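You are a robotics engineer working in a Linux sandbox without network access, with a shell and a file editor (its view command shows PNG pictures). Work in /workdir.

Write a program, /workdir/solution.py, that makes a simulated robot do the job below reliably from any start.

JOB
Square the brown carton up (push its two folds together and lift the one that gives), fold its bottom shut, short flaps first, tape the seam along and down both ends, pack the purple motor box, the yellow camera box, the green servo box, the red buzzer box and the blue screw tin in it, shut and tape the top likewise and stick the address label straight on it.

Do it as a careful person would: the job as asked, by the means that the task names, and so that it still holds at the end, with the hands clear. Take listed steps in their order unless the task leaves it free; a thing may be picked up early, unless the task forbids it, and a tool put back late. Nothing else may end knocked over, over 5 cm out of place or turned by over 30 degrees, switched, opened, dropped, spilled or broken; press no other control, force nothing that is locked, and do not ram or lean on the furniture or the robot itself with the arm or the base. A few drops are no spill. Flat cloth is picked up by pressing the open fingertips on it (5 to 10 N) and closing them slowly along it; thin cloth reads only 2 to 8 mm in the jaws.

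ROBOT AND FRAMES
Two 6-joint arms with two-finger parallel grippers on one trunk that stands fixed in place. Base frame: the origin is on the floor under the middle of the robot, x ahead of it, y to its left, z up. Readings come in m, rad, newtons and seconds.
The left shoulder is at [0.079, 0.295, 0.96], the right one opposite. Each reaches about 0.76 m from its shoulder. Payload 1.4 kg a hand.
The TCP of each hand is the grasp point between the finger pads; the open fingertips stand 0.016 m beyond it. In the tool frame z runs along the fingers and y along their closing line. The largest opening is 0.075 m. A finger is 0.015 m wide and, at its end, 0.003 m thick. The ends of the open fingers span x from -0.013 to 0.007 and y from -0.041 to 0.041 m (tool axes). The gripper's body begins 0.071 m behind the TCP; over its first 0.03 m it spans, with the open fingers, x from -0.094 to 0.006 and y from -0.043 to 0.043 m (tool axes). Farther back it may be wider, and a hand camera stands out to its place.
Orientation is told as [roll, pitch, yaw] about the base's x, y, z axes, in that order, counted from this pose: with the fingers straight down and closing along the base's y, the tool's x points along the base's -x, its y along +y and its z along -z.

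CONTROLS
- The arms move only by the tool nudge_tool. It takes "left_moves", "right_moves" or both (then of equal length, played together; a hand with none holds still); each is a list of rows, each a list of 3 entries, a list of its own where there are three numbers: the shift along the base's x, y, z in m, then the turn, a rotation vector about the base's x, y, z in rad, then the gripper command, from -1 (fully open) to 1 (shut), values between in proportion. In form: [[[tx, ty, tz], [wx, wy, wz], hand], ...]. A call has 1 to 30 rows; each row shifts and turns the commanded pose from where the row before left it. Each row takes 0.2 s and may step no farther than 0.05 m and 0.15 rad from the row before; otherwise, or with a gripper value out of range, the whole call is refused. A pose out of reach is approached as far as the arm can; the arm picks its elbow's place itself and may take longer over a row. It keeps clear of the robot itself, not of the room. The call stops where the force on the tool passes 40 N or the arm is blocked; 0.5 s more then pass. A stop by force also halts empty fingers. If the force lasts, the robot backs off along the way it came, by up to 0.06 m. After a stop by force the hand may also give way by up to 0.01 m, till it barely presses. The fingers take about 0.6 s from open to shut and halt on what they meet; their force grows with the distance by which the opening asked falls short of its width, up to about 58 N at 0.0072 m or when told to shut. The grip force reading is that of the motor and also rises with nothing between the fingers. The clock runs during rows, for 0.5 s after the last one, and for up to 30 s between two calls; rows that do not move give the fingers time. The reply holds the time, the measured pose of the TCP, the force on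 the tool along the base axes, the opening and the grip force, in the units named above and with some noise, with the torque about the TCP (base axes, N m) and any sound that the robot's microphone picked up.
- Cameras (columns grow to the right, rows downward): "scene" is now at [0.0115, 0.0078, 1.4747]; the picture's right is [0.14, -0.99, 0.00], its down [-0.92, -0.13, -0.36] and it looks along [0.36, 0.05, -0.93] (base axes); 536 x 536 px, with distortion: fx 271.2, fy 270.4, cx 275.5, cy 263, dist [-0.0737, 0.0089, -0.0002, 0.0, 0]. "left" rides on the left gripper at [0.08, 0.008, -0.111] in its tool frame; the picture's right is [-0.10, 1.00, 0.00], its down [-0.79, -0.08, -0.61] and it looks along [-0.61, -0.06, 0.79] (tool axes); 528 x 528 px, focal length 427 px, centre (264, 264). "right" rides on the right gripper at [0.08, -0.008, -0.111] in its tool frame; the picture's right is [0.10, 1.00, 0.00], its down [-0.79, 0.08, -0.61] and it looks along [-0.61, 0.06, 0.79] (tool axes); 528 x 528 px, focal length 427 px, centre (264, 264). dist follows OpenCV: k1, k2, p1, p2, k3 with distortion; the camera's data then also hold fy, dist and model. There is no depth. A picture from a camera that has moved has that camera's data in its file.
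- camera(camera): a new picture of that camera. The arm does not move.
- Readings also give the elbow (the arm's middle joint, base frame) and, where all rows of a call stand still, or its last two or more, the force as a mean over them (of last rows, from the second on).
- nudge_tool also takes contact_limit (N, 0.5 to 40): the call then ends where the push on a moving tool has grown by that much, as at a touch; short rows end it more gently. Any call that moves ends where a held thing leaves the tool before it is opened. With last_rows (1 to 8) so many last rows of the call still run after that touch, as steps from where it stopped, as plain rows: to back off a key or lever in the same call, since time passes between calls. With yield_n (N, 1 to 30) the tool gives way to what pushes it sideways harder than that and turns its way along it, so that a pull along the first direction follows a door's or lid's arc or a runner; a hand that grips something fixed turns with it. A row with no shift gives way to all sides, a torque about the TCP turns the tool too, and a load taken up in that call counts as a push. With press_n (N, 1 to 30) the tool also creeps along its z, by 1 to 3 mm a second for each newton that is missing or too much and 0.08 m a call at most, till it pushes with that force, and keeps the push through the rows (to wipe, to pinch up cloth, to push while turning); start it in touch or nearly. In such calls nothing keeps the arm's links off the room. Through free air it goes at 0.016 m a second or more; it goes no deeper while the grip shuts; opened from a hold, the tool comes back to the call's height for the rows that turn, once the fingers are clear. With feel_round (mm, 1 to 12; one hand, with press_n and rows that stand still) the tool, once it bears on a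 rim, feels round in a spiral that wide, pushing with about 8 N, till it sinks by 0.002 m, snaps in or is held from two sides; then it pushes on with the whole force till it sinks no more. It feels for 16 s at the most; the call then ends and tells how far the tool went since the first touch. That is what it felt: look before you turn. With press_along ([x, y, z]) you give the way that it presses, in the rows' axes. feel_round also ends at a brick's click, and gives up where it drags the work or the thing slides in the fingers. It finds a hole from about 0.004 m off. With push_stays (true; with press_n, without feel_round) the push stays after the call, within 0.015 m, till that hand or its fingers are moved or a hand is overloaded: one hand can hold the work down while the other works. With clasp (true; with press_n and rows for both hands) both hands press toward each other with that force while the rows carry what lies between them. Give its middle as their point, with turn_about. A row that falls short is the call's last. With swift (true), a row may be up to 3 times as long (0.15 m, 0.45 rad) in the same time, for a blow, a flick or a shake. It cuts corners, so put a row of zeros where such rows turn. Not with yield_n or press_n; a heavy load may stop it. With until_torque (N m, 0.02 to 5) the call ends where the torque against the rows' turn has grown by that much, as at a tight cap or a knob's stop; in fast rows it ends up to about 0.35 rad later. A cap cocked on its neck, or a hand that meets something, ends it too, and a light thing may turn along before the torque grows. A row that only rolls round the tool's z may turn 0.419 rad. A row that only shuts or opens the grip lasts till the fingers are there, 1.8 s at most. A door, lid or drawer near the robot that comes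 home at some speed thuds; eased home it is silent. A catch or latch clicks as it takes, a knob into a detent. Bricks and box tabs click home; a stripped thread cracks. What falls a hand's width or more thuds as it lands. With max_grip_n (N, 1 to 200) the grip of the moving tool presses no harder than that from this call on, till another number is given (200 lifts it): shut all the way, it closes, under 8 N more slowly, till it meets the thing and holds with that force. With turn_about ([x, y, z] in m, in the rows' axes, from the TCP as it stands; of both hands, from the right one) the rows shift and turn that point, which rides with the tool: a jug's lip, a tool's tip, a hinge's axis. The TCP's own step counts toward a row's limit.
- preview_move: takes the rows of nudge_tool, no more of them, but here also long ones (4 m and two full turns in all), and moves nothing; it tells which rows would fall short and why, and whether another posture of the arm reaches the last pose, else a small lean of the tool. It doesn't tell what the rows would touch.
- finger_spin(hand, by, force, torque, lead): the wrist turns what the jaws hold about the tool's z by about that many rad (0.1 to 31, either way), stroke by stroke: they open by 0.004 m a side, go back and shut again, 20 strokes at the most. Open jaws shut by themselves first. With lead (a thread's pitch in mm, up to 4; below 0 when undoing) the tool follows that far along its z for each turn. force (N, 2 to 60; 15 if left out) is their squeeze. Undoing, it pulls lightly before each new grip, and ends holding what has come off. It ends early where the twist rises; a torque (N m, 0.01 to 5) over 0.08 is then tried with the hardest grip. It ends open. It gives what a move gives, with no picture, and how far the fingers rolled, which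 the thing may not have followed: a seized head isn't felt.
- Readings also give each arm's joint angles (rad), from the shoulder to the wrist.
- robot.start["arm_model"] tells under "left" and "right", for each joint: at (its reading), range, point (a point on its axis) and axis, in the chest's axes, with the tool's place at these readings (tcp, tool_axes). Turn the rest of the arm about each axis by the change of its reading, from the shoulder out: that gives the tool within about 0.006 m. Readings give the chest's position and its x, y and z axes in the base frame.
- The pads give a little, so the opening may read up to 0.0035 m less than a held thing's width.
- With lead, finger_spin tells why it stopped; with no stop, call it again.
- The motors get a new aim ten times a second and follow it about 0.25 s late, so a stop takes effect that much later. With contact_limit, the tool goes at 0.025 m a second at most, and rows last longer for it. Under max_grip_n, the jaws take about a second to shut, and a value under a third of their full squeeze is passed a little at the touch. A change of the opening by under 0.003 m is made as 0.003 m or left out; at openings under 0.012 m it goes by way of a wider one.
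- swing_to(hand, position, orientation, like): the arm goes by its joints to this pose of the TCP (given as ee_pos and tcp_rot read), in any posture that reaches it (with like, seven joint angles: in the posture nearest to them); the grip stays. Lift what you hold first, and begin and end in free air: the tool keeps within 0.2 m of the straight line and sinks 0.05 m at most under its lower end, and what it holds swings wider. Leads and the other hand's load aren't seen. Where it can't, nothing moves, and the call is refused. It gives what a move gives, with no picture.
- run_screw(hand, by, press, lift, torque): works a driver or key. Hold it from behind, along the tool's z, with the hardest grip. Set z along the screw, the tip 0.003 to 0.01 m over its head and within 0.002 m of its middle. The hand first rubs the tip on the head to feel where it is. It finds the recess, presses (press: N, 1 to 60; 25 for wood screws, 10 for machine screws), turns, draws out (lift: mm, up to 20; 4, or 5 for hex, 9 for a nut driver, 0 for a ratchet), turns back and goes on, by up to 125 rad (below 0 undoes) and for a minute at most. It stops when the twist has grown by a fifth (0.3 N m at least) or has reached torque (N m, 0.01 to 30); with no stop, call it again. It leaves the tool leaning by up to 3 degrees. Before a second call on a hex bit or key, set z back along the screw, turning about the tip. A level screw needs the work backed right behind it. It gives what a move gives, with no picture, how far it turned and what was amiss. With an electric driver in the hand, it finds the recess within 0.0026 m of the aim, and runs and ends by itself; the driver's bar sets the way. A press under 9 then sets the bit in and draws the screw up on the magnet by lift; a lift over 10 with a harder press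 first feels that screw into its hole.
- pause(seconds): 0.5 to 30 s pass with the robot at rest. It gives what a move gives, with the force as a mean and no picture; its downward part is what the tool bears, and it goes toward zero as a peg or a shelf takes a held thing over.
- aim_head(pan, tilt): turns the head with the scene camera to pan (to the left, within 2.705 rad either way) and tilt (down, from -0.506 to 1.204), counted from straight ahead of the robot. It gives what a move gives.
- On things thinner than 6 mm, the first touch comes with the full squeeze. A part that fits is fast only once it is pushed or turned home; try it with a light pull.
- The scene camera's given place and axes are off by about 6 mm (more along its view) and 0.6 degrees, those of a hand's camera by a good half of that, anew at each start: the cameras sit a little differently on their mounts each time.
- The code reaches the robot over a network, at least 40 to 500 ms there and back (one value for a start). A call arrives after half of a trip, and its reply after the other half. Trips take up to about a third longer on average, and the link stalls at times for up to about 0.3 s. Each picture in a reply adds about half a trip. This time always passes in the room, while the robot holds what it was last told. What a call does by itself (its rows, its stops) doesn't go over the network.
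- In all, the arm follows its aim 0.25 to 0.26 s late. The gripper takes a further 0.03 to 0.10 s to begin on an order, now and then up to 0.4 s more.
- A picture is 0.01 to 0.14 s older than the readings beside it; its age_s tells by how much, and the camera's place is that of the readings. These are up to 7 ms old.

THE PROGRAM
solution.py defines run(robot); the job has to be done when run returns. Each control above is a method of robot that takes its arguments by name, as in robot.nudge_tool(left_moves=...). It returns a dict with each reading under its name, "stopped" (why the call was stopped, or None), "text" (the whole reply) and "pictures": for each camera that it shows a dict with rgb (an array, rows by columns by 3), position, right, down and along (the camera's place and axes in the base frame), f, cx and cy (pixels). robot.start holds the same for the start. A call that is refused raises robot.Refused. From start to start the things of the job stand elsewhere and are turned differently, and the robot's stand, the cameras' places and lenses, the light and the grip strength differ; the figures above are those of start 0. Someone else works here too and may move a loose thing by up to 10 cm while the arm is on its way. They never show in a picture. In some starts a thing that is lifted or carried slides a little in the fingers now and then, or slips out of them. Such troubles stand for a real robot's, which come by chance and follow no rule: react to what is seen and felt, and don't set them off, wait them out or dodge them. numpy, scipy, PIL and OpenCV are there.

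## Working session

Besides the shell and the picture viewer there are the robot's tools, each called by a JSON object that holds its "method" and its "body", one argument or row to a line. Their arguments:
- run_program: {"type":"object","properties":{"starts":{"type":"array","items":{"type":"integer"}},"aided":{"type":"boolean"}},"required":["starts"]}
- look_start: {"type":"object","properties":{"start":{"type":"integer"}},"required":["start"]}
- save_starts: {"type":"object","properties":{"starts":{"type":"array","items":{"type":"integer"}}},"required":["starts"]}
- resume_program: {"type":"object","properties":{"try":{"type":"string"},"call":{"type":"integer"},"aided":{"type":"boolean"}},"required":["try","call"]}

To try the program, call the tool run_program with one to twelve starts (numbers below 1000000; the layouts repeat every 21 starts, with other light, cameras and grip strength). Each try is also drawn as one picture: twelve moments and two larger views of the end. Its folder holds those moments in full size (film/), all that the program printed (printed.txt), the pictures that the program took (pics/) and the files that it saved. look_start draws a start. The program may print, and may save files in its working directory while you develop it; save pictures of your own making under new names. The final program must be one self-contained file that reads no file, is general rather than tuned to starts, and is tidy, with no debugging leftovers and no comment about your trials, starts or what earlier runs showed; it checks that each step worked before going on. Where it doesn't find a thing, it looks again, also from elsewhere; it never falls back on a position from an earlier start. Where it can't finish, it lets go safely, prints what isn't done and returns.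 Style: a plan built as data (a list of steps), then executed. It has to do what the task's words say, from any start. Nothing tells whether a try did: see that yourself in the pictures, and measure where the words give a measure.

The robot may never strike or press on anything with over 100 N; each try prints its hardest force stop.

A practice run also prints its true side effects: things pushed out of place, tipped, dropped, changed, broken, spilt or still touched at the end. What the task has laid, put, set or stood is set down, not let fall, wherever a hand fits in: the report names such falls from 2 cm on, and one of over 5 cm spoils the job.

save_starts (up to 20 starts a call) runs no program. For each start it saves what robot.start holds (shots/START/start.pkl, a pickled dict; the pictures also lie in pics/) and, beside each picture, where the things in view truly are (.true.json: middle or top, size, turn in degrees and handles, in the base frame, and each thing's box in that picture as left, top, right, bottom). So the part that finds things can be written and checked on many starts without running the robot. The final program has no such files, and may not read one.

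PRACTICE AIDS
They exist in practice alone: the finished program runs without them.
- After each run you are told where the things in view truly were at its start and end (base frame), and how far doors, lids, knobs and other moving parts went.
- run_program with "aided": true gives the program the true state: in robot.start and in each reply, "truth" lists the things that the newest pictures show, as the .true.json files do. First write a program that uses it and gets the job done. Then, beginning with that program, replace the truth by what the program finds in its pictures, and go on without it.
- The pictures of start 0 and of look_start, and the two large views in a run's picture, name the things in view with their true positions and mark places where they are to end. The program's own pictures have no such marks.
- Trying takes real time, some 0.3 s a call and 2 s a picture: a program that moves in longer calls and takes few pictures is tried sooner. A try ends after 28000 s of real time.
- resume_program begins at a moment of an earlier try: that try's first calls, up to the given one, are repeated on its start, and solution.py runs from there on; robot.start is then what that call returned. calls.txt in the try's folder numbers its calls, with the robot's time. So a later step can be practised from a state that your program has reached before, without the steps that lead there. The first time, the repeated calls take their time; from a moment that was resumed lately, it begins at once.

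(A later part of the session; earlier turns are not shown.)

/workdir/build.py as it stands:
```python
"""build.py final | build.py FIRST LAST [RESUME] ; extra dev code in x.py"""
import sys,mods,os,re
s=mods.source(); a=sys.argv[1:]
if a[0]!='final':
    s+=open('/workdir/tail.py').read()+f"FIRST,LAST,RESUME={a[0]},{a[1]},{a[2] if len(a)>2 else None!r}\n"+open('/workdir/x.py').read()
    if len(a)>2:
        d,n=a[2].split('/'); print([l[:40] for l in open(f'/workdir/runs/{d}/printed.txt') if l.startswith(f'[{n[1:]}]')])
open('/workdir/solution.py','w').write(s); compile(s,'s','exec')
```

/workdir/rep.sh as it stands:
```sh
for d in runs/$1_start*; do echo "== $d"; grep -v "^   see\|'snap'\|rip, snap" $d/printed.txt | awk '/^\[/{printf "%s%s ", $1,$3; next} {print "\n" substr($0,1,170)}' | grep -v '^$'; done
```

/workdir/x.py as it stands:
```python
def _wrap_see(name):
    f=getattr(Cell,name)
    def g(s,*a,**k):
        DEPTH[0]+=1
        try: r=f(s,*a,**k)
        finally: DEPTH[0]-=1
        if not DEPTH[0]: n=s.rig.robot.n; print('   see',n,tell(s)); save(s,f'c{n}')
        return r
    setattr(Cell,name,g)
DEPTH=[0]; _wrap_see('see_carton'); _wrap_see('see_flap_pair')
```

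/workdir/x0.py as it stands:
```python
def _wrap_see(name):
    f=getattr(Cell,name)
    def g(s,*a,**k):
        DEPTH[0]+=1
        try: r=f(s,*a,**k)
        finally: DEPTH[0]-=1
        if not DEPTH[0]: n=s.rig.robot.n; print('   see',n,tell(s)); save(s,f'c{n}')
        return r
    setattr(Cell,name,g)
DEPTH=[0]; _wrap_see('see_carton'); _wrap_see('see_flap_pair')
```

```bash
cd /workdir; cp x0.py x.py; python build.py 0 23; rm -rf src_0920; cp -r src src_0920; nohup sh -c 'for n in 4 5 6; do NOISE=$n nice python dry.py > e$n.txt 2>&1; done' >/dev/null 2>&1 &
sleep 1; cat tail.py
```

```text
# ===== development tail (not part of the final program) =====
import pickle, sys, time, traceback
np.set_printoptions(precision=3, suppress=True, linewidth=200)
class Proxy:
    def __init__(s, robot): s.robot, s.start, s.n, s.truth, s.log = robot, robot.start, 0, {}, open('log.txt', 'w'); s.note(robot.start)
    def note(s, r):
        if r.get('truth') and r.get('pictures'): s.last = r['truth']; s.truth.update({t['name']: t for t in r['truth']})
    def tip(s, h, r):
        if not CELL[0]: return ''
        g = CELL[0].rig; g.reply.update(r); return ','.join(f'{v:.1f}' for v in (g.place_of(h) - Z * TABLE) * 1000)
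    def __getattr__(s, k):
        def f(**a):
            st = [f'{x.name}:{x.lineno}' for x in traceback.extract_stack()[:-1] if x.filename.endswith('solution.py') and x.name not in ('run', 'carry_out', 'call', 'move', '<lambda>', '<listcomp>', 'go', 'picture', 'pictures', 'nudge', 'jaws')][-2:]
            if s.n > 420 + 45 * LAST: raise RuntimeError('call budget')
            r = getattr(s.robot, k)(**a); s.n += 1; s.note(r)
            x = {q: v for q, v in r.items() if 'heard' in q or 'reach' in q}
            F = ' '.join(f"{h[0]}F{np.round(r[h+'_ft_force']).astype(int)} o{r[h+'_opening']*1000:.1f} {s.tip(h, r)}" for h in SIDE if h + '_moves' in a)
            print(s.n, f"{r.get('clock',0):.0f}", a.get('camera', k if k != 'nudge_tool' else len(a.get('left_moves') or a['right_moves'])), '/'.join(st), F, (r.get('stopped') or '')[:60], x or '', file=s.log, flush=True)
            if 'other arm' in str(x): print('   J', r['left_joint angles'], r['right_joint angles'], file=s.log)
            if (r.get('stopped') and 'contact_limit' not in a) or str(list(x.values())).replace('rip','').strip("[]', "): print('   !', s.n, st[-2:], (r.get('stopped') or '')[:70], str(list(x.values()))[:90] if x else '')
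            return r
        return f
def carton_true(T):
    A = []; B = []; W = {'front': (-Y * 0.0765, X), 'back': (Y * 0.0765, -X), 'left': (X * 0.112, Y), 'right': (-X * 0.112, -Y)}
    for t in T:
        n = t['name'].split()
        if n[0] != 'brown' or len(n) < 4 or n[2] not in W: continue
        c, ax = W[n[2]]
        if n[3] == 'wall': a = c; b = t['centre']; ax = -Z
        else: s = -1 if n[3] == 'bottom' else 1; a = c + Z * s * (0.045 if n[2] in ('front', 'back') else 0.042); b = t['pivot']; ax = -s * ax
        for k in (-0.06, 0.06): A.append(a + k * ax); B.append(np.array(b) + k * np.array(t['axis']))
    if len(A) < 4: return None
    A = np.array(A); B = np.array(B); R = Rotation.align_vectors(B - B.mean(0), A - A.mean(0))[0].as_matrix()
    return B.mean(0) - R @ A.mean(0), R
def tell(cell, look=False):
    P = cell.rig.robot; c = cell.world.things.get(CARTON)
    if look: cell.rig.call('camera', camera='scene')
    s = '' if not c else f'mine {c.place[0]:.3f},{c.place[1]:.3f},{c.place[2]:.0f} sk{c.skew:.0f} fl{c.flaps[1].round().astype(int)}'
    if P.truth:
        f = carton_true(P.last); t = P.truth['brown carton']
        if c and c.lying or not f: s += f" | true {t['centre'][:2]} {t['yaw']+180:.0f}"
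        else: s += f" | true {f[0][0]:.3f},{f[0][1]:.3f},{f[0][2]:.3f},{bearing(f[1][:,0]):.0f} up{f[1][2,2]:.2f}"
        s += ' ' + ' '.join(f"{''.join(w[0] for w in t['name'][13:].split()[:2]).upper()}{t['now']:.0f}" for t in sorted(P.last, key=lambda t: t['name'][-9:]) if 'now' in t and abs(t['now']) > 0.5)
    return s
class Loader(pickle.Unpickler):
    def find_class(s, m, n): return globals()[n] if n in globals() and isinstance(globals()[n], type) and m == __name__ else super().find_class(m, n)
class Saver(pickle.Pickler):
    def persistent_id(s, o): return 'robot' if isinstance(o, Proxy) else None
def save(cell, name):
    cell.rig.reply.pop('pictures', None)
    with open(f'{name}.pkl', 'wb') as f: Saver(f).dump((cell, cell.rig.robot.n, cell.rig.robot.truth))
_Trouble_init = Trouble.__init__
def _ti(s, *a):
    _Trouble_init(s, *a); print('   T', CELL[0].rig.robot.n, a[0][:70], [f'{x.name}:{x.lineno}' for x in traceback.extract_stack()[:-1] if x.filename.endswith('solution.py') and x.name not in ('run', 'carry_out', 'require', '__init__', 'best_of')][-3:])
Trouble.__init__ = _ti
CELL = [None]; FRESH_LAST = 99
def run(robot):
    P = Proxy(robot); sys.modules.setdefault(__name__, type(sys)(__name__)).__dict__.update(globals())
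    resumed = robot.start['clock'] > 1; first, last = (FIRST, LAST) if resumed or not RESUME else (0, FRESH_LAST)
    if resumed:
        L = Loader(open('/workdir/runs/' + RESUME + '.pkl', 'rb')); L.persistent_load = lambda i: P
        cell, P.n, P.truth = L.load(); cell.rig.reply.update(robot.start); P.last = list(P.truth.values())
    else: cell = Cell(P)
    CELL[0] = cell
    if 'before' in globals() and resumed: before(cell)
    for i, step in enumerate(PLAN):
        if not first <= i <= last: continue
        t0 = time.process_time(); why = carry_out(cell, step)
        print(f"[{i}] c{P.n} {cell.rig.reply['clock']:.0f}s cpu{time.process_time()-t0:.0f} {step.text[:22]}: {tell(cell)}", flush=True)
        if why: print('FAILED', why); save(cell, 'fail'); break
        save(cell, f's{i}')
    if 'after' in globals(): after(cell)
```

{"method": "run_program", "body": {
  "starts": [96,39,41,52]
}}

```text
start 96: the program ran to its end; ended at 1153 s after 619 calls; force stops 0; side effects: none; picture: runs/102_start96/film.png
truly, at the start (base frame, m): purple motor box middle [0.356, 0.278, 0.764], turned -124.0 degrees; brown carton inside top [0.487, 0.09, 0.818], turned -106.0 degrees; yellow camera box middle [0.52, -0.235, 0.758], turned 94.0 degrees; green servo box middle [0.432, -0.234, 0.757], turned -44.0 degrees; red buzzer box middle [0.446, 0.289, 0.753], turned 76.0 degrees; blue screw tin middle [0.642, -0.186, 0.756], turned -22.0 degrees; address label middle [0.551, 0.281, 0.815], turned -85.0 degrees; brown carton left bottom flap middle [0.457, 0.135, 0.748], turned to 0.0 degrees (shut 90.0, open 0.0); brown carton front bottom flap middle [0.444, 0.102, 0.742], turned to 0.0 degrees (shut 90.0, open 0.0); brown carton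 left wall middle [0.534, 0.113, 0.748], turned to 2.0 degrees (shut 90.0, open 0.0); red tape gun middle [0.525, -0.348, 0.769], turned 3.0 degrees; label feeder middle [0.577, 0.283, 0.777], turned -85.0 degrees; brown carton back bottom flap middle [0.404, -0.043, 0.751], turned to 0.0 degrees (shut 90.0, open 0.0); brown carton left top flap middle [0.611, 0.092, 0.748], turned to 0.0 degrees (shut 90.0, open 0.0); brown carton back wall middle [0.485, -0.065, 0.751], turned to 178.0 degrees (shut 90.0, open 0.0); brown carton front top flap middle [0.606, 0.057, 0.742], turned to 0.0 degrees (shut 90.0, open 0.0)
truly, at the end (base frame, m): brown carton middle [0.241, 0.185, 0.787], turned 93.0 degrees; purple motor box middle [0.441, 0.403, 0.764], turned -75.0 degrees; brown carton inside top [0.318, 0.189, 0.748], turned 93.0 degrees; yellow camera box middle [0.355, -0.286, 0.758], turned 93.0 degrees; green servo box middle [0.662, -0.256, 0.757], turned -86.0 degrees; red buzzer box middle [0.326, 0.116, 0.76], turned 6.0 degrees; blue screw tin middle [0.307, 0.279, 0.763], turned 87.0 degrees; address label middle [0.551, 0.281, 0.815], turned -85.0 degrees; brown carton right top flap middle [0.309, 0.322, 0.862], turned to -29.6 degrees (shut 90.0, open 0.0); brown carton right wall middle [0.312, 0.304, 0.787], turned to 87.5 degrees (shut 90.0, open 0.0); brown carton back top flap middle [0.393, 0.199, 0.872], turned to 1.3 degrees (shut 90.0, open 0.0); brown carton front top flap middle [0.242, 0.185, 0.871], turned to 1.4 degrees (shut 90.0, open 0.0); brown carton right bottom flap middle [0.315, 0.266, 0.746], turned to 89.8 degrees (shut 90.0, open 0.0); brown carton back wall middle [0.394, 0.199, 0.788], turned to 92.5 degrees (shut 90.0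, open 0.0); red tape gun middle [0.506, -0.301, 0.769], turned 84.0 degrees; brown carton back bottom flap middle [0.356, 0.197, 0.742], turned to 90.0 degrees (shut 90.0, open 0.0)
truly, parts that move: brown carton left bottom flap turns from 90 (shut) to 0 (open) degrees: 0 at the start, -0.4 to 172 on the way, 89.8 at the end; brown carton front bottom flap turns from 90 (shut) to 0 (open) degrees: 0 at the start, -1.2 to 90.4 on the way, 90.1 at the end; brown carton left wall turns from 90 (shut) to 0 (open) degrees: 2 at the start, 2 to 135 on the way, 87.5 at the end; brown carton back bottom flap turns from 90 (shut) to 0 (open) degrees: 0 at the start, -13.9 to 90.4 on the way, 90 at the end; brown carton left top flap turns from 90 (shut) to 0 (open) degrees: 0 at the start, -64.7 to 2.1 on the way, -30.5 at the end; brown carton back wall turns from 90 (shut) to 0 (open) degrees: 178 at the start, 45 to 178 on the way, 92.5 at the end; brown carton front top flap turns from 90 (shut) to 0 (open) degrees: 0 at the start, -0.9 to 8.1 on the way, 1.4 at the end; brown carton back top flap turns from 90 (shut) to 0 (open) degrees: 0 at the start, 0 to 1.5 on the way, 1.3 at the end
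 tin is not where it was ['pack:2290', 'pick:2135', 'confirm:1416']
pack the blue screw tin: the blue screw tin is not where it was
   see 447 mine 0.442,0.021,92 sk87 fl[  2 -28  -1 -27]
   T 450 the blue screw tin is not where it was ['pack:2290', 'pick:2135', 'confirm:1416']
pack the blue screw tin: the blue screw tin is not where it was
   see 453 mine 0.442,0.021,92 sk87 fl[  2 -28  -1 -27]
   T 456 the blue screw tin is not where it was ['pack:2290', 'pick:2135', 'confirm:1416']
pack the blue screw tin: the blue screw tin is not where it was
   see 459 mine 0.442,0.021,92 sk87 fl[  2 -28  -1 -27]
   T 462 the blue screw tin is not where it was ['pack:2290', 'pick:2135', 'confirm:1416']
pack the blue screw tin: the blue screw tin is not where it was
   see 465 mine 0.442,0.021,92 sk87 fl[  2 -28  -1 -27]
   T 468 the blue screw tin is not where it was ['pack:2290', 'pick:2135', 'confirm:1416']
pack the blue screw tin: the blue screw tin is not where it was
   see 471 mine 0.442,0.021,92 sk87 fl[  2 -28  -1 -28]
   T 474 the blue screw tin is not where it was ['pack:2290', 'pick:2135', 'confirm:1416']
pack the blue screw tin: the blue screw tin is not where it was
   see 477 mine 0.442,0.021,92 sk87 fl[  2 -28  -1 -27]
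[12] c503 942s cpu36 pack the blue screw ti: mine 0.443,0.020,92 sk87 fl[  2 -28  -1 -27]
   see 505 mine 0.442,0.021,92 sk88 fl[  2 -28  -1 -28]
[13] c525 978s cpu4 pack the red buzzer bo: mine 0.443,0.021,92 sk88 fl[  2 -28  -1 -28]
   T 538 the green servo box cannot be taken ['pack:2286', 'make_graspable:2267']
pack the green servo box: the green servo box cannot be taken
   T 538 no room because of the purple motor box ['make_graspable:2265', 'drag:1874', 'need_room:1299']
   T 565 the green servo box cannot be taken ['pack:2286', 'make_graspable:2267']
pack the green servo box: the green servo box cannot be taken
   T 565 no room because of the purple motor box ['make_graspable:2265', 'drag:1874', 'need_room:1299']
   T 592 the green servo box cannot be taken ['pack:2286', 'make_graspable:2267']
pack the green servo box: the green servo box cannot be taken
   T 592 no room because of the purple motor box ['make_graspable:2265', 'drag:1874', 'need_room:1299']
   T 619 the green servo box cannot be taken ['pack:2286', 'make_graspable:2267']
pack the green servo box: the green servo box cannot be taken
[14] c619 1153s cpu40 pack the green servo b: mine 0.322,0.188,93 sk88 fl[  2 -28  -1 -28]
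FAILED the green servo box cannot be taken

start 39: the program ran to its end; ended at 1578 s after 756 calls; force stops 1, the hardest at 40 N; side effects: none; picture: runs/102_start39/film.png
truly, at the start (base frame, m): brown carton middle [0.465, 0.085, 0.742], turned -90.0 degrees; purple motor box middle [0.484, 0.407, 0.764], turned -78.0 degrees; brown carton inside top [0.425, 0.085, 0.818], turned -90.0 degrees; yellow camera box middle [0.574, -0.229, 0.758], turned -76.0 degrees; green servo box middle [0.344, -0.229, 0.757], turned -44.0 degrees; red buzzer box middle [0.369, 0.298, 0.753], turned 71.0 degrees; blue screw tin middle [0.424, -0.221, 0.756], turned -152.0 degrees; address label middle [0.495, 0.295, 0.815], turned -90.0 degrees; brown carton left bottom flap middle [0.385, 0.12, 0.748], turned to 0.0 degrees (shut 90.0, open 0.0); brown carton back bottom flap middle [0.381, -0.065, 0.751], turned to 0.0 degrees (shut 90.0, open 0.0); brown carton front bottom flap middle [0.381, 0.085, 0.742], turned to 0.0 degrees (shut 90.0, open 0.0); brown carton left wall middle [0.465, 0.12, 0.748], turned to 2.0 degrees (shut 90.0, open 0.0); label feeder middle [0.521, 0.295, 0.777], turned -90.0 degrees; brown carton back wall middle [0.465, -0.065, 0.751], turned to 178.0 degrees (shut 90.0, open 0.0); brown carton left top flap middle [0.545, 0.12, 0.748], turned to 0.0 degrees (shut 90.0, open 0.0); brown carton front top flap middle [0.549, 0.085, 0.742], turned to 0.0 degrees (shut 90.0, open 0.0)
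truly, at the end (base frame, m): brown carton middle [0.414, -0.064, 0.787], turned 158.0 degrees; address label middle [0.455, 0.039, 0.835], turned -111.0 degrees; red tape gun middle [0.516, -0.352, 0.769], turned 2.0 degrees; label feeder middle [0.521, 0.295, 0.777], turned -90.0 degrees
truly, parts that move: brown carton left bottom flap turns from 90 (shut) to 0 (open) degrees: 0 at the start, 0 to 172 on the way, 89.7 at the end; brown carton back bottom flap turns from 90 (shut) to 0 (open) degrees: 0 at the start, -11.4 to 90.4 on the way, 90 at the end; brown carton front bottom flap turns from 90 (shut) to 0 (open) degrees: 0 at the start, -0.8 to 90.4 on the way, 90 at the end; brown carton left wall turns from 90 (shut) to 0 (open) degrees: 2 at the start, 2 to 134.3 on the way, 89.7 at the end; brown carton back wall turns from 90 (shut) to 0 (open) degrees: 178 at the start, 45.7 to 178 on the way, 90.2 at the end; brown carton left top flap turns from 90 (shut) to 0 (open) degrees: 0 at the start, -66 to 136.6 on the way, 89.9 at the end; brown carton front top flap turns from 90 (shut) to 0 (open) degrees: 0 at the start, -1.1 to 90.3 on the way, 90.1 at the end; brown carton back top flap turns from 90 (shut) to 0 (open) degrees: 0 at the start, 0 to 90.3 on the way, 90.2 at the end
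['tape_seam:2630', 'run_tape:2616']  ['rip, snap']
   see 357 mine 0.451,0.004,156 sk92 fl[84 91 85 91]
[8] c357 777s cpu9 tape the bottom: mine 0.451,0.004,156 sk92 fl[90 90 90 90]
   see 376 mine 0.441,0.012,157 sk89 fl[1 1 2 1]
[9] c376 816s cpu2 turn the carton over: mine 0.441,0.012,157 sk89 fl[1 1 2 1]
   see 376 mine 0.442,0.012,157 sk87 fl[0 0 2 2]
   see 387 mine 0.444,0.024,90 sk87 fl[ 2  0 -1  2]
[10] c387 845s cpu3 turn it for packing: mine 0.444,0.024,90 sk87 fl[ 2  0 -1  2]
   see 387 mine 0.444,0.024,90 sk87 fl[ 2  0 -1  3]
   see 400 mine 0.444,0.025,91 sk87 fl[  2 -29  -1 -32]
[11] c400 874s cpu4 bend the top's short f: mine 0.444,0.025,91 sk87 fl[  2 -29  -1 -32]
   see 400 mine 0.444,0.025,91 sk87 fl[  2 -29  -1 -33]
[12] c426 929s cpu4 pack the blue screw ti: mine 0.444,0.025,91 sk87 fl[  2 -29  -1 -33]
   see 428 mine 0.444,0.025,91 sk87 fl[  2 -29  -1 -33]
[13] c448 972s cpu3 pack the red buzzer bo: mine 0.444,0.025,91 sk87 fl[  2 -29  -1 -33]
   see 450 mine 0.444,0.025,92 sk87 fl[  2 -29  -2 -33]
[14] c470 1016s cpu4 pack the green servo b: mine 0.445,0.025,91 sk87 fl[  2 -29  -2 -33]
   see 472 mine 0.445,0.025,92 sk87 fl[  2 -29  -2 -33]
[15] c492 1061s cpu3 pack the yellow camera: mine 0.446,0.025,92 sk87 fl[  2 -29  -2 -33]
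   see 494 mine 0.445,0.025,91 sk87 fl[  2 -29  -2 -32]
[16] c515 1109s cpu3 pack the purple motor : mine 0.445,0.025,92 sk87 fl[  2 -29  -2 -32]
   see 517 mine 0.445,0.025,92 sk87 fl[  2 -29  -2 -32]
   see 538 mine 0.445,0.025,91 sk87 fl[ 0 88 -1 83]
[17] c538 1173s cpu3 fold the top's short f: mine 0.445,0.025,91 sk87 fl[ 0 88 -1 83]
   see 538 mine 0.445,0.025,91 sk87 fl[ 0 86 -1 82]
   see 549 mine 0.451,-0.002,156 sk87 fl[-1 82  0 80]
[18] c549 1200s cpu3 turn the carton for ta: mine 0.451,-0.002,156 sk87 fl[-1 82  0 80]
   see 549 mine 0.451,-0.002,156 sk87 fl[-1 79  1 80]
   see 567 mine 0.453,-0.001,157 sk89 fl[44 78 44 84]
[19] c567 1232s cpu3 fold the top's long fl: mine 0.453,-0.001,157 sk89 fl[44 78 44 84]
   see 567 mine 0.453,-0.001,157 sk89 fl[44 76 44 84]
   ! 634 ['tape_seam:2630', 'run_tape:2616']  ['rip, snap']
   see 650 mine 0.442,0.006,157 sk89 fl[84 74 85 79]
[20] c650 1392s cpu7 tape the top: mine 0.442,0.006,157 sk89 fl[90 90 90 90]
[21] c736 1545s cpu3 stick the label on: mine 0.442,0.006,158 sk89 fl[90 90 90 90]
[22] c756 1577s cpu2 put the tape gun back: mine 0.442,0.006,158 sk89 fl[90 90 90 90]
[23] c756 1577s cpu0 take the hands clear: mine 0.442,0.006,158 sk89 fl[90 90 90 90]

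start 41: the program ran to its end; ended at 1405 s after 788 calls; force stops 0; side effects: none; picture: runs/102_start41/film.png
truly, at the start (base frame, m): brown carton middle [0.515, 0.085, 0.742], turned -90.0 degrees; purple motor box middle [0.394, 0.264, 0.764], turned -142.0 degrees; brown carton inside top [0.475, 0.085, 0.818], turned -90.0 degrees; yellow camera box middle [0.485, -0.235, 0.758], turned -88.0 degrees; green servo box middle [0.425, -0.216, 0.757], turned 98.0 degrees; red buzzer box middle [0.457, 0.334, 0.753], turned -2.0 degrees; address label middle [0.545, 0.295, 0.815], turned -90.0 degrees; brown carton back bottom flap middle [0.431, -0.065, 0.751], turned to 0.0 degrees (shut 90.0, open 0.0); brown carton back wall middle [0.515, -0.065, 0.751], turned to 178.0 degrees (shut 90.0, open 0.0); brown carton front bottom flap middle [0.431, 0.085, 0.742], turned to 0.0 degrees (shut 90.0, open 0.0); brown carton left bottom flap middle [0.435, 0.12, 0.748], turned to 0.0 degrees (shut 90.0, open 0.0); brown carton back top flap middle [0.599, -0.065, 0.751], turned to 0.0 degrees (shut 90.0, open 0.0); brown carton left wall middle [0.515, 0.12, 0.748], turned to 2.0 degrees (shut 90.0, open 0.0); brown carton front top flap middle [0.599, 0.085, 0.742], turned to 0.0 degrees (shut 90.0, open 0.0); brown carton left top flap middle [0.595, 0.12, 0.748], turned to 0.0 degrees (shut 90.0, open 0.0); red tape gun middle [0.564, -0.351, 0.769], turned 2.0 degrees
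truly, at the end (base frame, m): brown carton middle [0.446, -0.073, 0.787], turned 160.0 degrees; address label middle [0.487, 0.03, 0.835], turned -109.0 degrees; label feeder middle [0.571, 0.295, 0.777], turned -90.0 degrees; red tape gun middle [0.563, -0.352, 0.769], turned 2.0 degrees
truly, parts that move: brown carton back bottom flap turns from 90 (shut) to 0 (open) degrees: 0 at the start, -17.6 to 90.4 on the way, 90 at the end; brown carton back wall turns from 90 (shut) to 0 (open) degrees: 178 at the start, 45.3 to 178 on the way, 90.4 at the end; brown carton front bottom flap turns from 90 (shut) to 0 (open) degrees: 0 at the start, -1.8 to 90.4 on the way, 90 at the end; brown carton left bottom flap turns from 90 (shut) to 0 (open) degrees: 0 at the start, 0 to 172 on the way, 89.7 at the end; brown carton back top flap turns from 90 (shut) to 0 (open) degrees: 0 at the start, 0 to 90.2 on the way, 89.5 at the end; brown carton left wall turns from 90 (shut) to 0 (open) degrees: 2 at the start, 2 to 134.7 on the way, 89.6 at the end; brown carton front top flap turns from 90 (shut) to 0 (open) degrees: 0 at the start, -1.1 to 90.3 on the way, 89.4 at the end; brown carton left top flap turns from 90 (shut) to 0 (open) degrees: 0 at the start, -66.2 to 136.6 on the way, 89.7 at the end
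e that pose from this posture; short by 0.0 m and 0.07 ra
   see 368 mine 0.467,0.008,156 sk93 fl[86 93 84 91]
[8] c368 684s cpu8 tape the bottom: mine 0.467,0.008,156 sk93 fl[90 90 90 90]
   see 387 mine 0.452,0.019,158 sk90 fl[2 1 1 1]
[9] c387 718s cpu2 turn the carton over: mine 0.452,0.019,158 sk90 fl[2 1 1 1]
   see 387 mine 0.453,0.018,158 sk88 fl[2 0 1 2]
   see 398 mine 0.442,0.023,91 sk87 fl[ 1  0 -1  3]
[10] c398 742s cpu3 turn it for packing: mine 0.442,0.023,91 sk87 fl[ 1  0 -1  3]
   see 398 mine 0.442,0.023,91 sk87 fl[ 2  0 -2  3]
   see 411 mine 0.441,0.025,91 sk87 fl[  2 -28  -2 -31]
[11] c411 767s cpu4 bend the top's short f: mine 0.441,0.025,91 sk87 fl[  2 -28  -2 -31]
   see 411 mine 0.441,0.025,91 sk87 fl[  2 -27  -2 -30]
[12] c437 815s cpu5 pack the blue screw ti: mine 0.441,0.024,91 sk87 fl[  2 -27  -2 -30]
   see 455 mine 0.441,0.025,91 sk87 fl[  2 -27  -2 -31]
[13] c475 880s cpu5 pack the red buzzer bo: mine 0.441,0.024,91 sk87 fl[  2 -27  -2 -31]
   see 477 mine 0.441,0.025,91 sk87 fl[  2 -27  -2 -31]
[14] c497 917s cpu4 pack the green servo b: mine 0.441,0.025,91 sk87 fl[  2 -27  -2 -31]
   see 499 mine 0.441,0.025,91 sk87 fl[  1 -27  -2 -31]
[15] c519 953s cpu4 pack the yellow camera: mine 0.442,0.025,91 sk87 fl[  1 -27  -2 -31]
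   see 521 mine 0.441,0.025,91 sk87 fl[  1 -27  -2 -31]
[16] c547 1003s cpu4 pack the purple motor : mine 0.441,0.025,91 sk87 fl[  1 -27  -2 -31]
   see 549 mine 0.441,0.025,91 sk87 fl[  1 -27  -2 -31]
   see 570 mine 0.441,0.026,91 sk87 fl[ 0 88 -2 83]
[17] c570 1060s cpu3 fold the top's short f: mine 0.441,0.026,91 sk87 fl[ 0 88 -2 83]
   see 570 mine 0.440,0.026,91 sk87 fl[ 0 86 -2 82]
   see 581 mine 0.482,-0.003,157 sk87 fl[ 0 83 -1 81]
[18] c581 1085s cpu2 turn the carton for ta: mine 0.482,-0.003,157 sk87 fl[ 0 83 -1 81]
   see 581 mine 0.482,-0.003,157 sk87 fl[ 0 80 -1 80]
   see 599 mine 0.482,-0.005,160 sk89 fl[43 78 43 84]
[19] c599 1112s cpu3 fold the top's long fl: mine 0.482,-0.005,160 sk89 fl[43 78 43 84]
   see 599 mine 0.482,-0.005,160 sk89 fl[43 76 43 85]
   ! 667 ['tape_seam:2630', 'run_tape:2616']  ['snap']
   see 682 mine 0.469,0.003,160 sk89 fl[84 75 86 80]
[20] c682 1245s cpu7 tape the top: mine 0.469,0.003,160 sk89 fl[90 90 90 90]
[21] c768 1378s cpu3 stick the label on: mine 0.469,0.003,160 sk89 fl[90 90 90 90]
[22] c788 1405s cpu2 put the tape gun back: mine 0.469,0.003,160 sk89 fl[90 90 90 90]
[23] c788 1405s cpu0 take the hands clear: mine 0.469,0.003,160 sk89 fl[90 90 90 90]

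start 52: the program ran to its end; ended at 912 s after 524 calls; force stops 0; side effects: none; picture: runs/102_start52/film.png
truly, at the start (base frame, m): purple motor box middle [0.367, 0.221, 0.764], turned -31.0 degrees; brown carton inside top [0.457, 0.049, 0.818], turned -87.0 degrees; yellow camera box middle [0.463, -0.271, 0.758], turned 50.0 degrees; green servo box middle [0.341, -0.229, 0.757], turned -28.0 degrees; red buzzer box middle [0.385, 0.333, 0.753], turned 98.0 degrees; blue screw tin middle [0.574, -0.303, 0.756], turned 79.0 degrees; address label middle [0.519, 0.254, 0.815], turned -69.0 degrees; brown carton left bottom flap middle [0.415, 0.082, 0.748], turned to 0.0 degrees (shut 90.0, open 0.0); brown carton front bottom flap middle [0.413, 0.047, 0.742], turned to 0.0 degrees (shut 90.0, open 0.0); brown carton left wall middle [0.495, 0.086, 0.748], turned to 2.0 degrees (shut 90.0, open 0.0); brown carton back bottom flap middle [0.42, -0.103, 0.751], turned to 0.0 degrees (shut 90.0, open 0.0); label feeder middle [0.543, 0.263, 0.777], turned -69.0 degrees; red tape gun middle [0.518, -0.412, 0.769], turned -1.0 degrees; brown carton left top flap middle [0.575, 0.09, 0.748], turned to 0.0 degrees (shut 90.0, open 0.0); brown carton front top flap middle [0.581, 0.055, 0.742], turned to 0.0 degrees (shut 90.0, open 0.0); brown carton right bottom flap middle [0.426, -0.138, 0.744], turned to -0.0 degrees (shut 90.0, open 0.0)
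truly, at the end (base frame, m): brown carton middle [0.395, 0.007, 0.861], turned -44.0 degrees; purple motor box middle [0.367, 0.221, 0.764], turned -31.0 degrees; brown carton inside top [0.448, 0.062, 0.901], turned -44.0 degrees; yellow camera box middle [0.462, -0.351, 0.758], turned 82.0 degrees; green servo box middle [0.341, -0.229, 0.757], turned -28.0 degrees; red buzzer box middle [0.385, 0.333, 0.753], turned 98.0 degrees; blue screw tin middle [0.388, -0.334, 0.756], turned 80.0 degrees; address label middle [0.519, 0.254, 0.815], turned -69.0 degrees; brown carton left wall middle [0.368, 0.139, 0.861], turned to 89.3 degrees (shut 90.0, open 0.0); brown carton left bottom flap middle [0.395, 0.112, 0.902], turned to 92.2 degrees (shut 90.0, open 0.0); label feeder middle [0.543, 0.263, 0.777], turned -69.0 degrees; brown carton back bottom flap middle [0.476, 0.089, 0.907], turned to 90.4 degrees (shut 90.0, open 0.0); brown carton left top flap middle [0.368, 0.139, 0.782], turned to 0.0 degrees (shut 90.0, open 0.0); red tape gun middle [0.583, -0.373, 0.769], turned 53.0 degrees; brown carton back wall middle [0.502, 0.116, 0.861], turned to 90.7 degrees (shut 90.0, open 0.0); brown carton front bottom flap middle [0.421, 0.034, 0.907], turned to 90.4 degrees (shut 90.0, open 0.0)
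truly, parts that move: brown carton left bottom flap turns from 90 (shut) to 0 (open) degrees: 0 at the start, -0.8 to 172 on the way, 92.2 at the end; brown carton front bottom flap turns from 90 (shut) to 0 (open) degrees: 0 at the start, -1.5 to 90.4 on the way, 90.4 at the end; brown carton left wall turns from 90 (shut) to 0 (open) degrees: 2 at the start, 2 to 135 on the way, 89.3 at the end; brown carton back bottom flap turns from 90 (shut) to 0 (open) degrees: 0 at the start, -10.9 to 90.4 on the way, 90.4 at the end; brown carton left top flap turns from 90 (shut) to 0 (open) degrees: 0 at the start, 0 to 0 on the way, 0 at the end; brown carton front top flap turns from 90 (shut) to 0 (open) degrees: 0 at the start, -0.7 to 1.1 on the way, 0.2 at the end; brown carton right bottom flap turns from 90 (shut) to 0 (open) degrees: -0 at the start, -0 to 172 on the way, 92 at the end; brown carton back wall turns from 90 (shut) to 0 (open) degrees: 178 at the start, 45 to 178 on the way, 90.7 at the end
 c224 436s cpu6 fold the bottom's shor: mine 0.463,0.034,92 sk93 fl[-2 91  0 95]
[5] c242 461s cpu3 lay the tape gun ready: mine 0.463,0.034,93 sk93 fl[-2 91  0 95]
   see 244 mine 0.463,0.034,92 sk93 fl[-2 91  0 94]
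   see 255 mine 0.459,-0.009,157 sk92 fl[-2 92 -1 92]
[6] c255 486s cpu3 turn the carton for ta: mine 0.459,-0.009,157 sk92 fl[-2 92 -1 92]
   see 255 mine 0.459,-0.009,157 sk92 fl[-2 92 -1 91]
   see 273 mine 0.460,-0.008,157 sk92 fl[45 92 46 91]
[7] c273 511s cpu3 fold the bottom's long: mine 0.460,-0.008,157 sk92 fl[45 92 46 91]
   see 273 mine 0.460,-0.008,157 sk92 fl[45 92 45 91]
   T 317 the tape does not stick to the far wall ['tape_seam:2630', 'run_tape:2588']
tape the bottom: the tape does not stick to the far wall
   see 331 mine 0.457,0.053,136 sk92 fl[87 92 79 91]
   ! 382 ['tape_seam:2630', 'run_tape:2598']  ['row 1 (row 1: the arm would meet the other arm; short by 0.006 m and 0.017 rad)']
   T 382 a move was cut short, out of reach ['run_tape:2598', 'go:2505', 'go:522']
tape the bottom: a move was cut short, out of reach
   ! 383 ['let_go_safely:2826']  ['row 1 (row 1: the arm would meet the other arm; short by 0.006 m and 0.0 rad)']
   ! 384 ['let_go_safely:2826'] stopped in row 3 (right hand): the arm was blocked (forearm on the oth ['row 2 (row 2: the arm would meet the other arm; short by 0.004 m and 0.0 rad)']
   ! 386 ['lay_gun:2411', 'travel:1312']  ['snap']
   see 396 mine 0.448,0.061,136 sk92 fl[84 92 81 91]
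   T 447 no pose of the hand has the reach and the room ['tape_seam:2630', 'run_tape:2600', 'plan_top_hold:2555']
tape the bottom: no pose of the hand has the reach and the room
   ! 449 ['let_go_safely:2826']  ['row 3 (row 3: the arm would meet the other arm; short by 0.004 m and 0.0 rad)']
   ! 451 ['lay_gun:2411', 'travel:1312']  ['snap']
   see 461 mine 0.448,0.061,136 sk92 fl[84 92 80 91]
   ! 511 ['tape_seam:2630', 'run_tape:2598']  ['row 5 (row 5: the arm would meet the other arm; short by 0.007 m and 0.017 rad)', 'rip']
   T 511 a move was cut short, out of reach ['run_tape:2598', 'go:2505', 'go:522']
tape the bottom: a move was cut short, out of reach
   ! 513 ['let_go_safely:2826'] stopped in row 4 (right hand): the arm was blocked (forearm on the oth ['row 4 (row 4: the arm would meet the other arm; short by 0.005 m and 0.0 rad)']
   ! 515 ['lay_gun:2411', 'travel:1312']  ['rip, snap']
[8] c524 912s cpu30 tape the bottom: mine 0.446,0.061,135 sk92 fl[90 92 90 91]
FAILED a move was cut short, out of reach
```

```bash
cd /workdir; bash rep.sh 102 2>&1 | cut -c1-220 | head -120; grep -c . e4.txt e5.txt e6.txt; grep FAIL e4.txt e5.txt e6.txt
```

```text
== runs/102_start39
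[0]140s 
   T 82 no room because of the yellow camera box and the blue screw tin ['square_up:1780', 'push_carton:1759', 'need_room:1299']
   ! 119 ['push_carton:1763', 'follow:549'] stopped in row 1 (left hand): the force on the tool passed its limit a 
   T 119 a move was stopped in row 1 (left hand): the force on the tool passed  ['push_carton:1763', 'follow:549', 'go:542']
square the carton up: a move was stopped in row 1 (left hand): the force on the tool passed its limit at 40 N (the readings are from after the stop); the commanded pose i
[1]405s [2]441s [3]441s [4]524s [5]555s [6]585s [7]616s [8]777s [9]816s [10]845s [11]874s [12]929s [13]972s [14]1016s [15]1061s [16]1109s [17]1173s [18]1200s [19]1232s [20]1392s [21]1545s [22]1577s [23]1577s 
== runs/102_start41
[0]115s 
   T 45 no room because of the yellow camera box ['square_up:1777', 'plan_opening:1581']
   T 95 no room because of the green servo box and the blue screw tin ['square_up:1780', 'push_carton:1759', 'need_room:1299']
   T 98 the blue screw tin is not where it was ['set_aside:2221', 'pick:2135', 'confirm:1416']
square the carton up: the blue screw tin is not where it was
[1]363s [2]396s [3]396s 
   ! 205 ['fold_bottom_short_flaps:1964', 'crease_short_flap:1949'] stopped in row 2 (left hand): the held thing left the tool; the comman 
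   ! 230 ['fold_bottom_short_flaps:1964', 'crease_short_flap:1949'] stopped in row 2 (right hand): the held thing left the tool; the comma 
[4]464s [5]491s [6]518s [7]544s 
   ! 365 ['tape_seam:2632', 'lay_gun:2419']  ["row 1 (row 1: the arm can't take that pose from this posture; short by 0.0 m and 0.07 ra
[8]684s [9]718s [10]742s [11]767s [12]815s [13]880s [14]917s [15]953s [16]1003s [17]1060s [18]1085s [19]1112s [20]1245s [21]1378s [22]1405s [23]1405s 
== runs/102_start52
[0]108s 
   T 77 no room because of the yellow camera box and the blue screw tin ['square_up:1780', 'push_carton:1759', 'need_room:1299']
[1]320s [2]354s [3]373s [4]436s [5]461s [6]486s [7]511s 
   T 317 the tape does not stick to the far wall ['tape_seam:2630', 'run_tape:2588']
tape the bottom: the tape does not stick to the far wall
   ! 382 ['tape_seam:2630', 'run_tape:2598']  ['row 1 (row 1: the arm would meet the other arm; short by 0.006 m and 0.017 rad)']
   T 382 a move was cut short, out of reach ['run_tape:2598', 'go:2505', 'go:522']
tape the bottom: a move was cut short, out of reach
   ! 383 ['let_go_safely:2826']  ['row 1 (row 1: the arm would meet the other arm; short by 0.006 m and 0.0 rad)']
   ! 384 ['let_go_safely:2826'] stopped in row 3 (right hand): the arm was blocked (forearm on the oth ['row 2 (row 2: the arm would meet the other arm; short by 0.004 m 
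   T 447 no pose of the hand has the reach and the room ['tape_seam:2630', 'run_tape:2600', 'plan_top_hold:2555']
tape the bottom: no pose of the hand has the reach and the room
   ! 449 ['let_go_safely:2826']  ['row 3 (row 3: the arm would meet the other arm; short by 0.004 m and 0.0 rad)']
   ! 511 ['tape_seam:2630', 'run_tape:2598']  ['row 5 (row 5: the arm would meet the other arm; short by 0.007 m and 0.017 rad)', 'rip']
   T 511 a move was cut short, out of reach ['run_tape:2598', 'go:2505', 'go:522']
tape the bottom: a move was cut short, out of reach
   ! 513 ['let_go_safely:2826'] stopped in row 4 (right hand): the arm was blocked (forearm on the oth ['row 4 (row 4: the arm would meet the other arm; short by 0.005 m 
[8]912s 
FAILED a move was cut short, out of reach
== runs/102_start96
[0]108s 
   T 78 no room because of the yellow camera box and the green servo box and t ['square_up:1780', 'push_carton:1759', 'need_room:1299']
   T 110 no room because of the green servo box ['square_up:1780', 'push_carton:1759', 'need_room:1299']
[1]353s [2]388s [3]408s 
   ! 211 ['fold_bottom_short_flaps:1964', 'crease_short_flap:1949'] stopped in row 2 (left hand): the held thing left the tool; the comman 
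   ! 236 ['fold_bottom_short_flaps:1964', 'crease_short_flap:1949'] stopped in row 2 (right hand): the held thing left the tool; the comma 
[4]475s [5]500s [6]527s [7]554s [8]686s [9]720s [10]744s [11]769s 
   T 420 the blue screw tin is not where it was ['pack:2290', 'pick:2135', 'confirm:1416']
pack the blue screw tin: the blue screw tin is not where it was
   T 426 the blue screw tin is not where it was ['pack:2290', 'pick:2135', 'confirm:1416']
pack the blue screw tin: the blue screw tin is not where it was
   T 432 the blue screw tin is not where it was ['pack:2290', 'pick:2135', 'confirm:1416']
pack the blue screw tin: the blue screw tin is not where it was
   T 438 the blue screw tin is not where it was ['pack:2290', 'pick:2135', 'confirm:1416']
pack the blue screw tin: the blue screw tin is not where it was
   T 444 the blue screw tin is not where it was ['pack:2290', 'pick:2135', 'confirm:1416']
pack the blue screw tin: the blue screw tin is not where it was
   T 450 the blue screw tin is not where it was ['pack:2290', 'pick:2135', 'confirm:1416']
pack the blue screw tin: the blue screw tin is not where it was
   T 456 the blue screw tin is not where it was ['pack:2290', 'pick:2135', 'confirm:1416']
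pack the blue screw tin: the blue screw tin is not where it was
   T 462 the blue screw tin is not where it was ['pack:2290', 'pick:2135', 'confirm:1416']
pack the blue screw tin: the blue screw tin is not where it was
   T 468 the blue screw tin is not where it was ['pack:2290', 'pick:2135', 'confirm:1416']
pack the blue screw tin: the blue screw tin is not where it was
   T 474 the blue screw tin is not where it was ['pack:2290', 'pick:2135', 'confirm:1416']
pack the blue screw tin: the blue screw tin is not where it was
[12]942s [13]978s 
   T 538 the green servo box cannot be taken ['pack:2286', 'make_graspable:2267']
pack the green servo box: the green servo box cannot be taken
   T 538 no room because of the purple motor box ['make_graspable:2265', 'drag:1874', 'need_room:1299']
   T 565 the green servo box cannot be taken ['pack:2286', 'make_graspable:2267']
pack the green servo box: the green servo box cannot be taken
   T 565 no room because of the purple motor box ['make_graspable:2265', 'drag:1874', 'need_room:1299']
   T 592 the green servo box cannot be taken ['pack:2286', 'make_graspable:2267']
pack the green servo box: the green servo box cannot be taken
   T 592 no room because of the purple motor box ['make_graspable:2265', 'drag:1874', 'need_room:1299']
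   T 619 the green servo box cannot be taken ['pack:2286', 'make_graspable:2267']
pack the green servo box: the green servo box cannot be taken
[14]1153s 
FAILED the green servo box cannot be taken
e4.txt:21
e5.txt:21
e6.txt:21
e4.txt:13 737s/29s [1] aside blue 0.13, aside green 0.13, aside yellow 0.10, aside purple 0.05, slide 0.46,0.10,86, push 0.45,0.01,86 [15] <no pose in plan_descent right m0.27@2/6 q[ 0.71  1.05  0.71  1.18  1.54 -0.79] n5/24 gap -0.003 extra@5> FAIL @pack:2291/plan_descent:2244/bo:92
```

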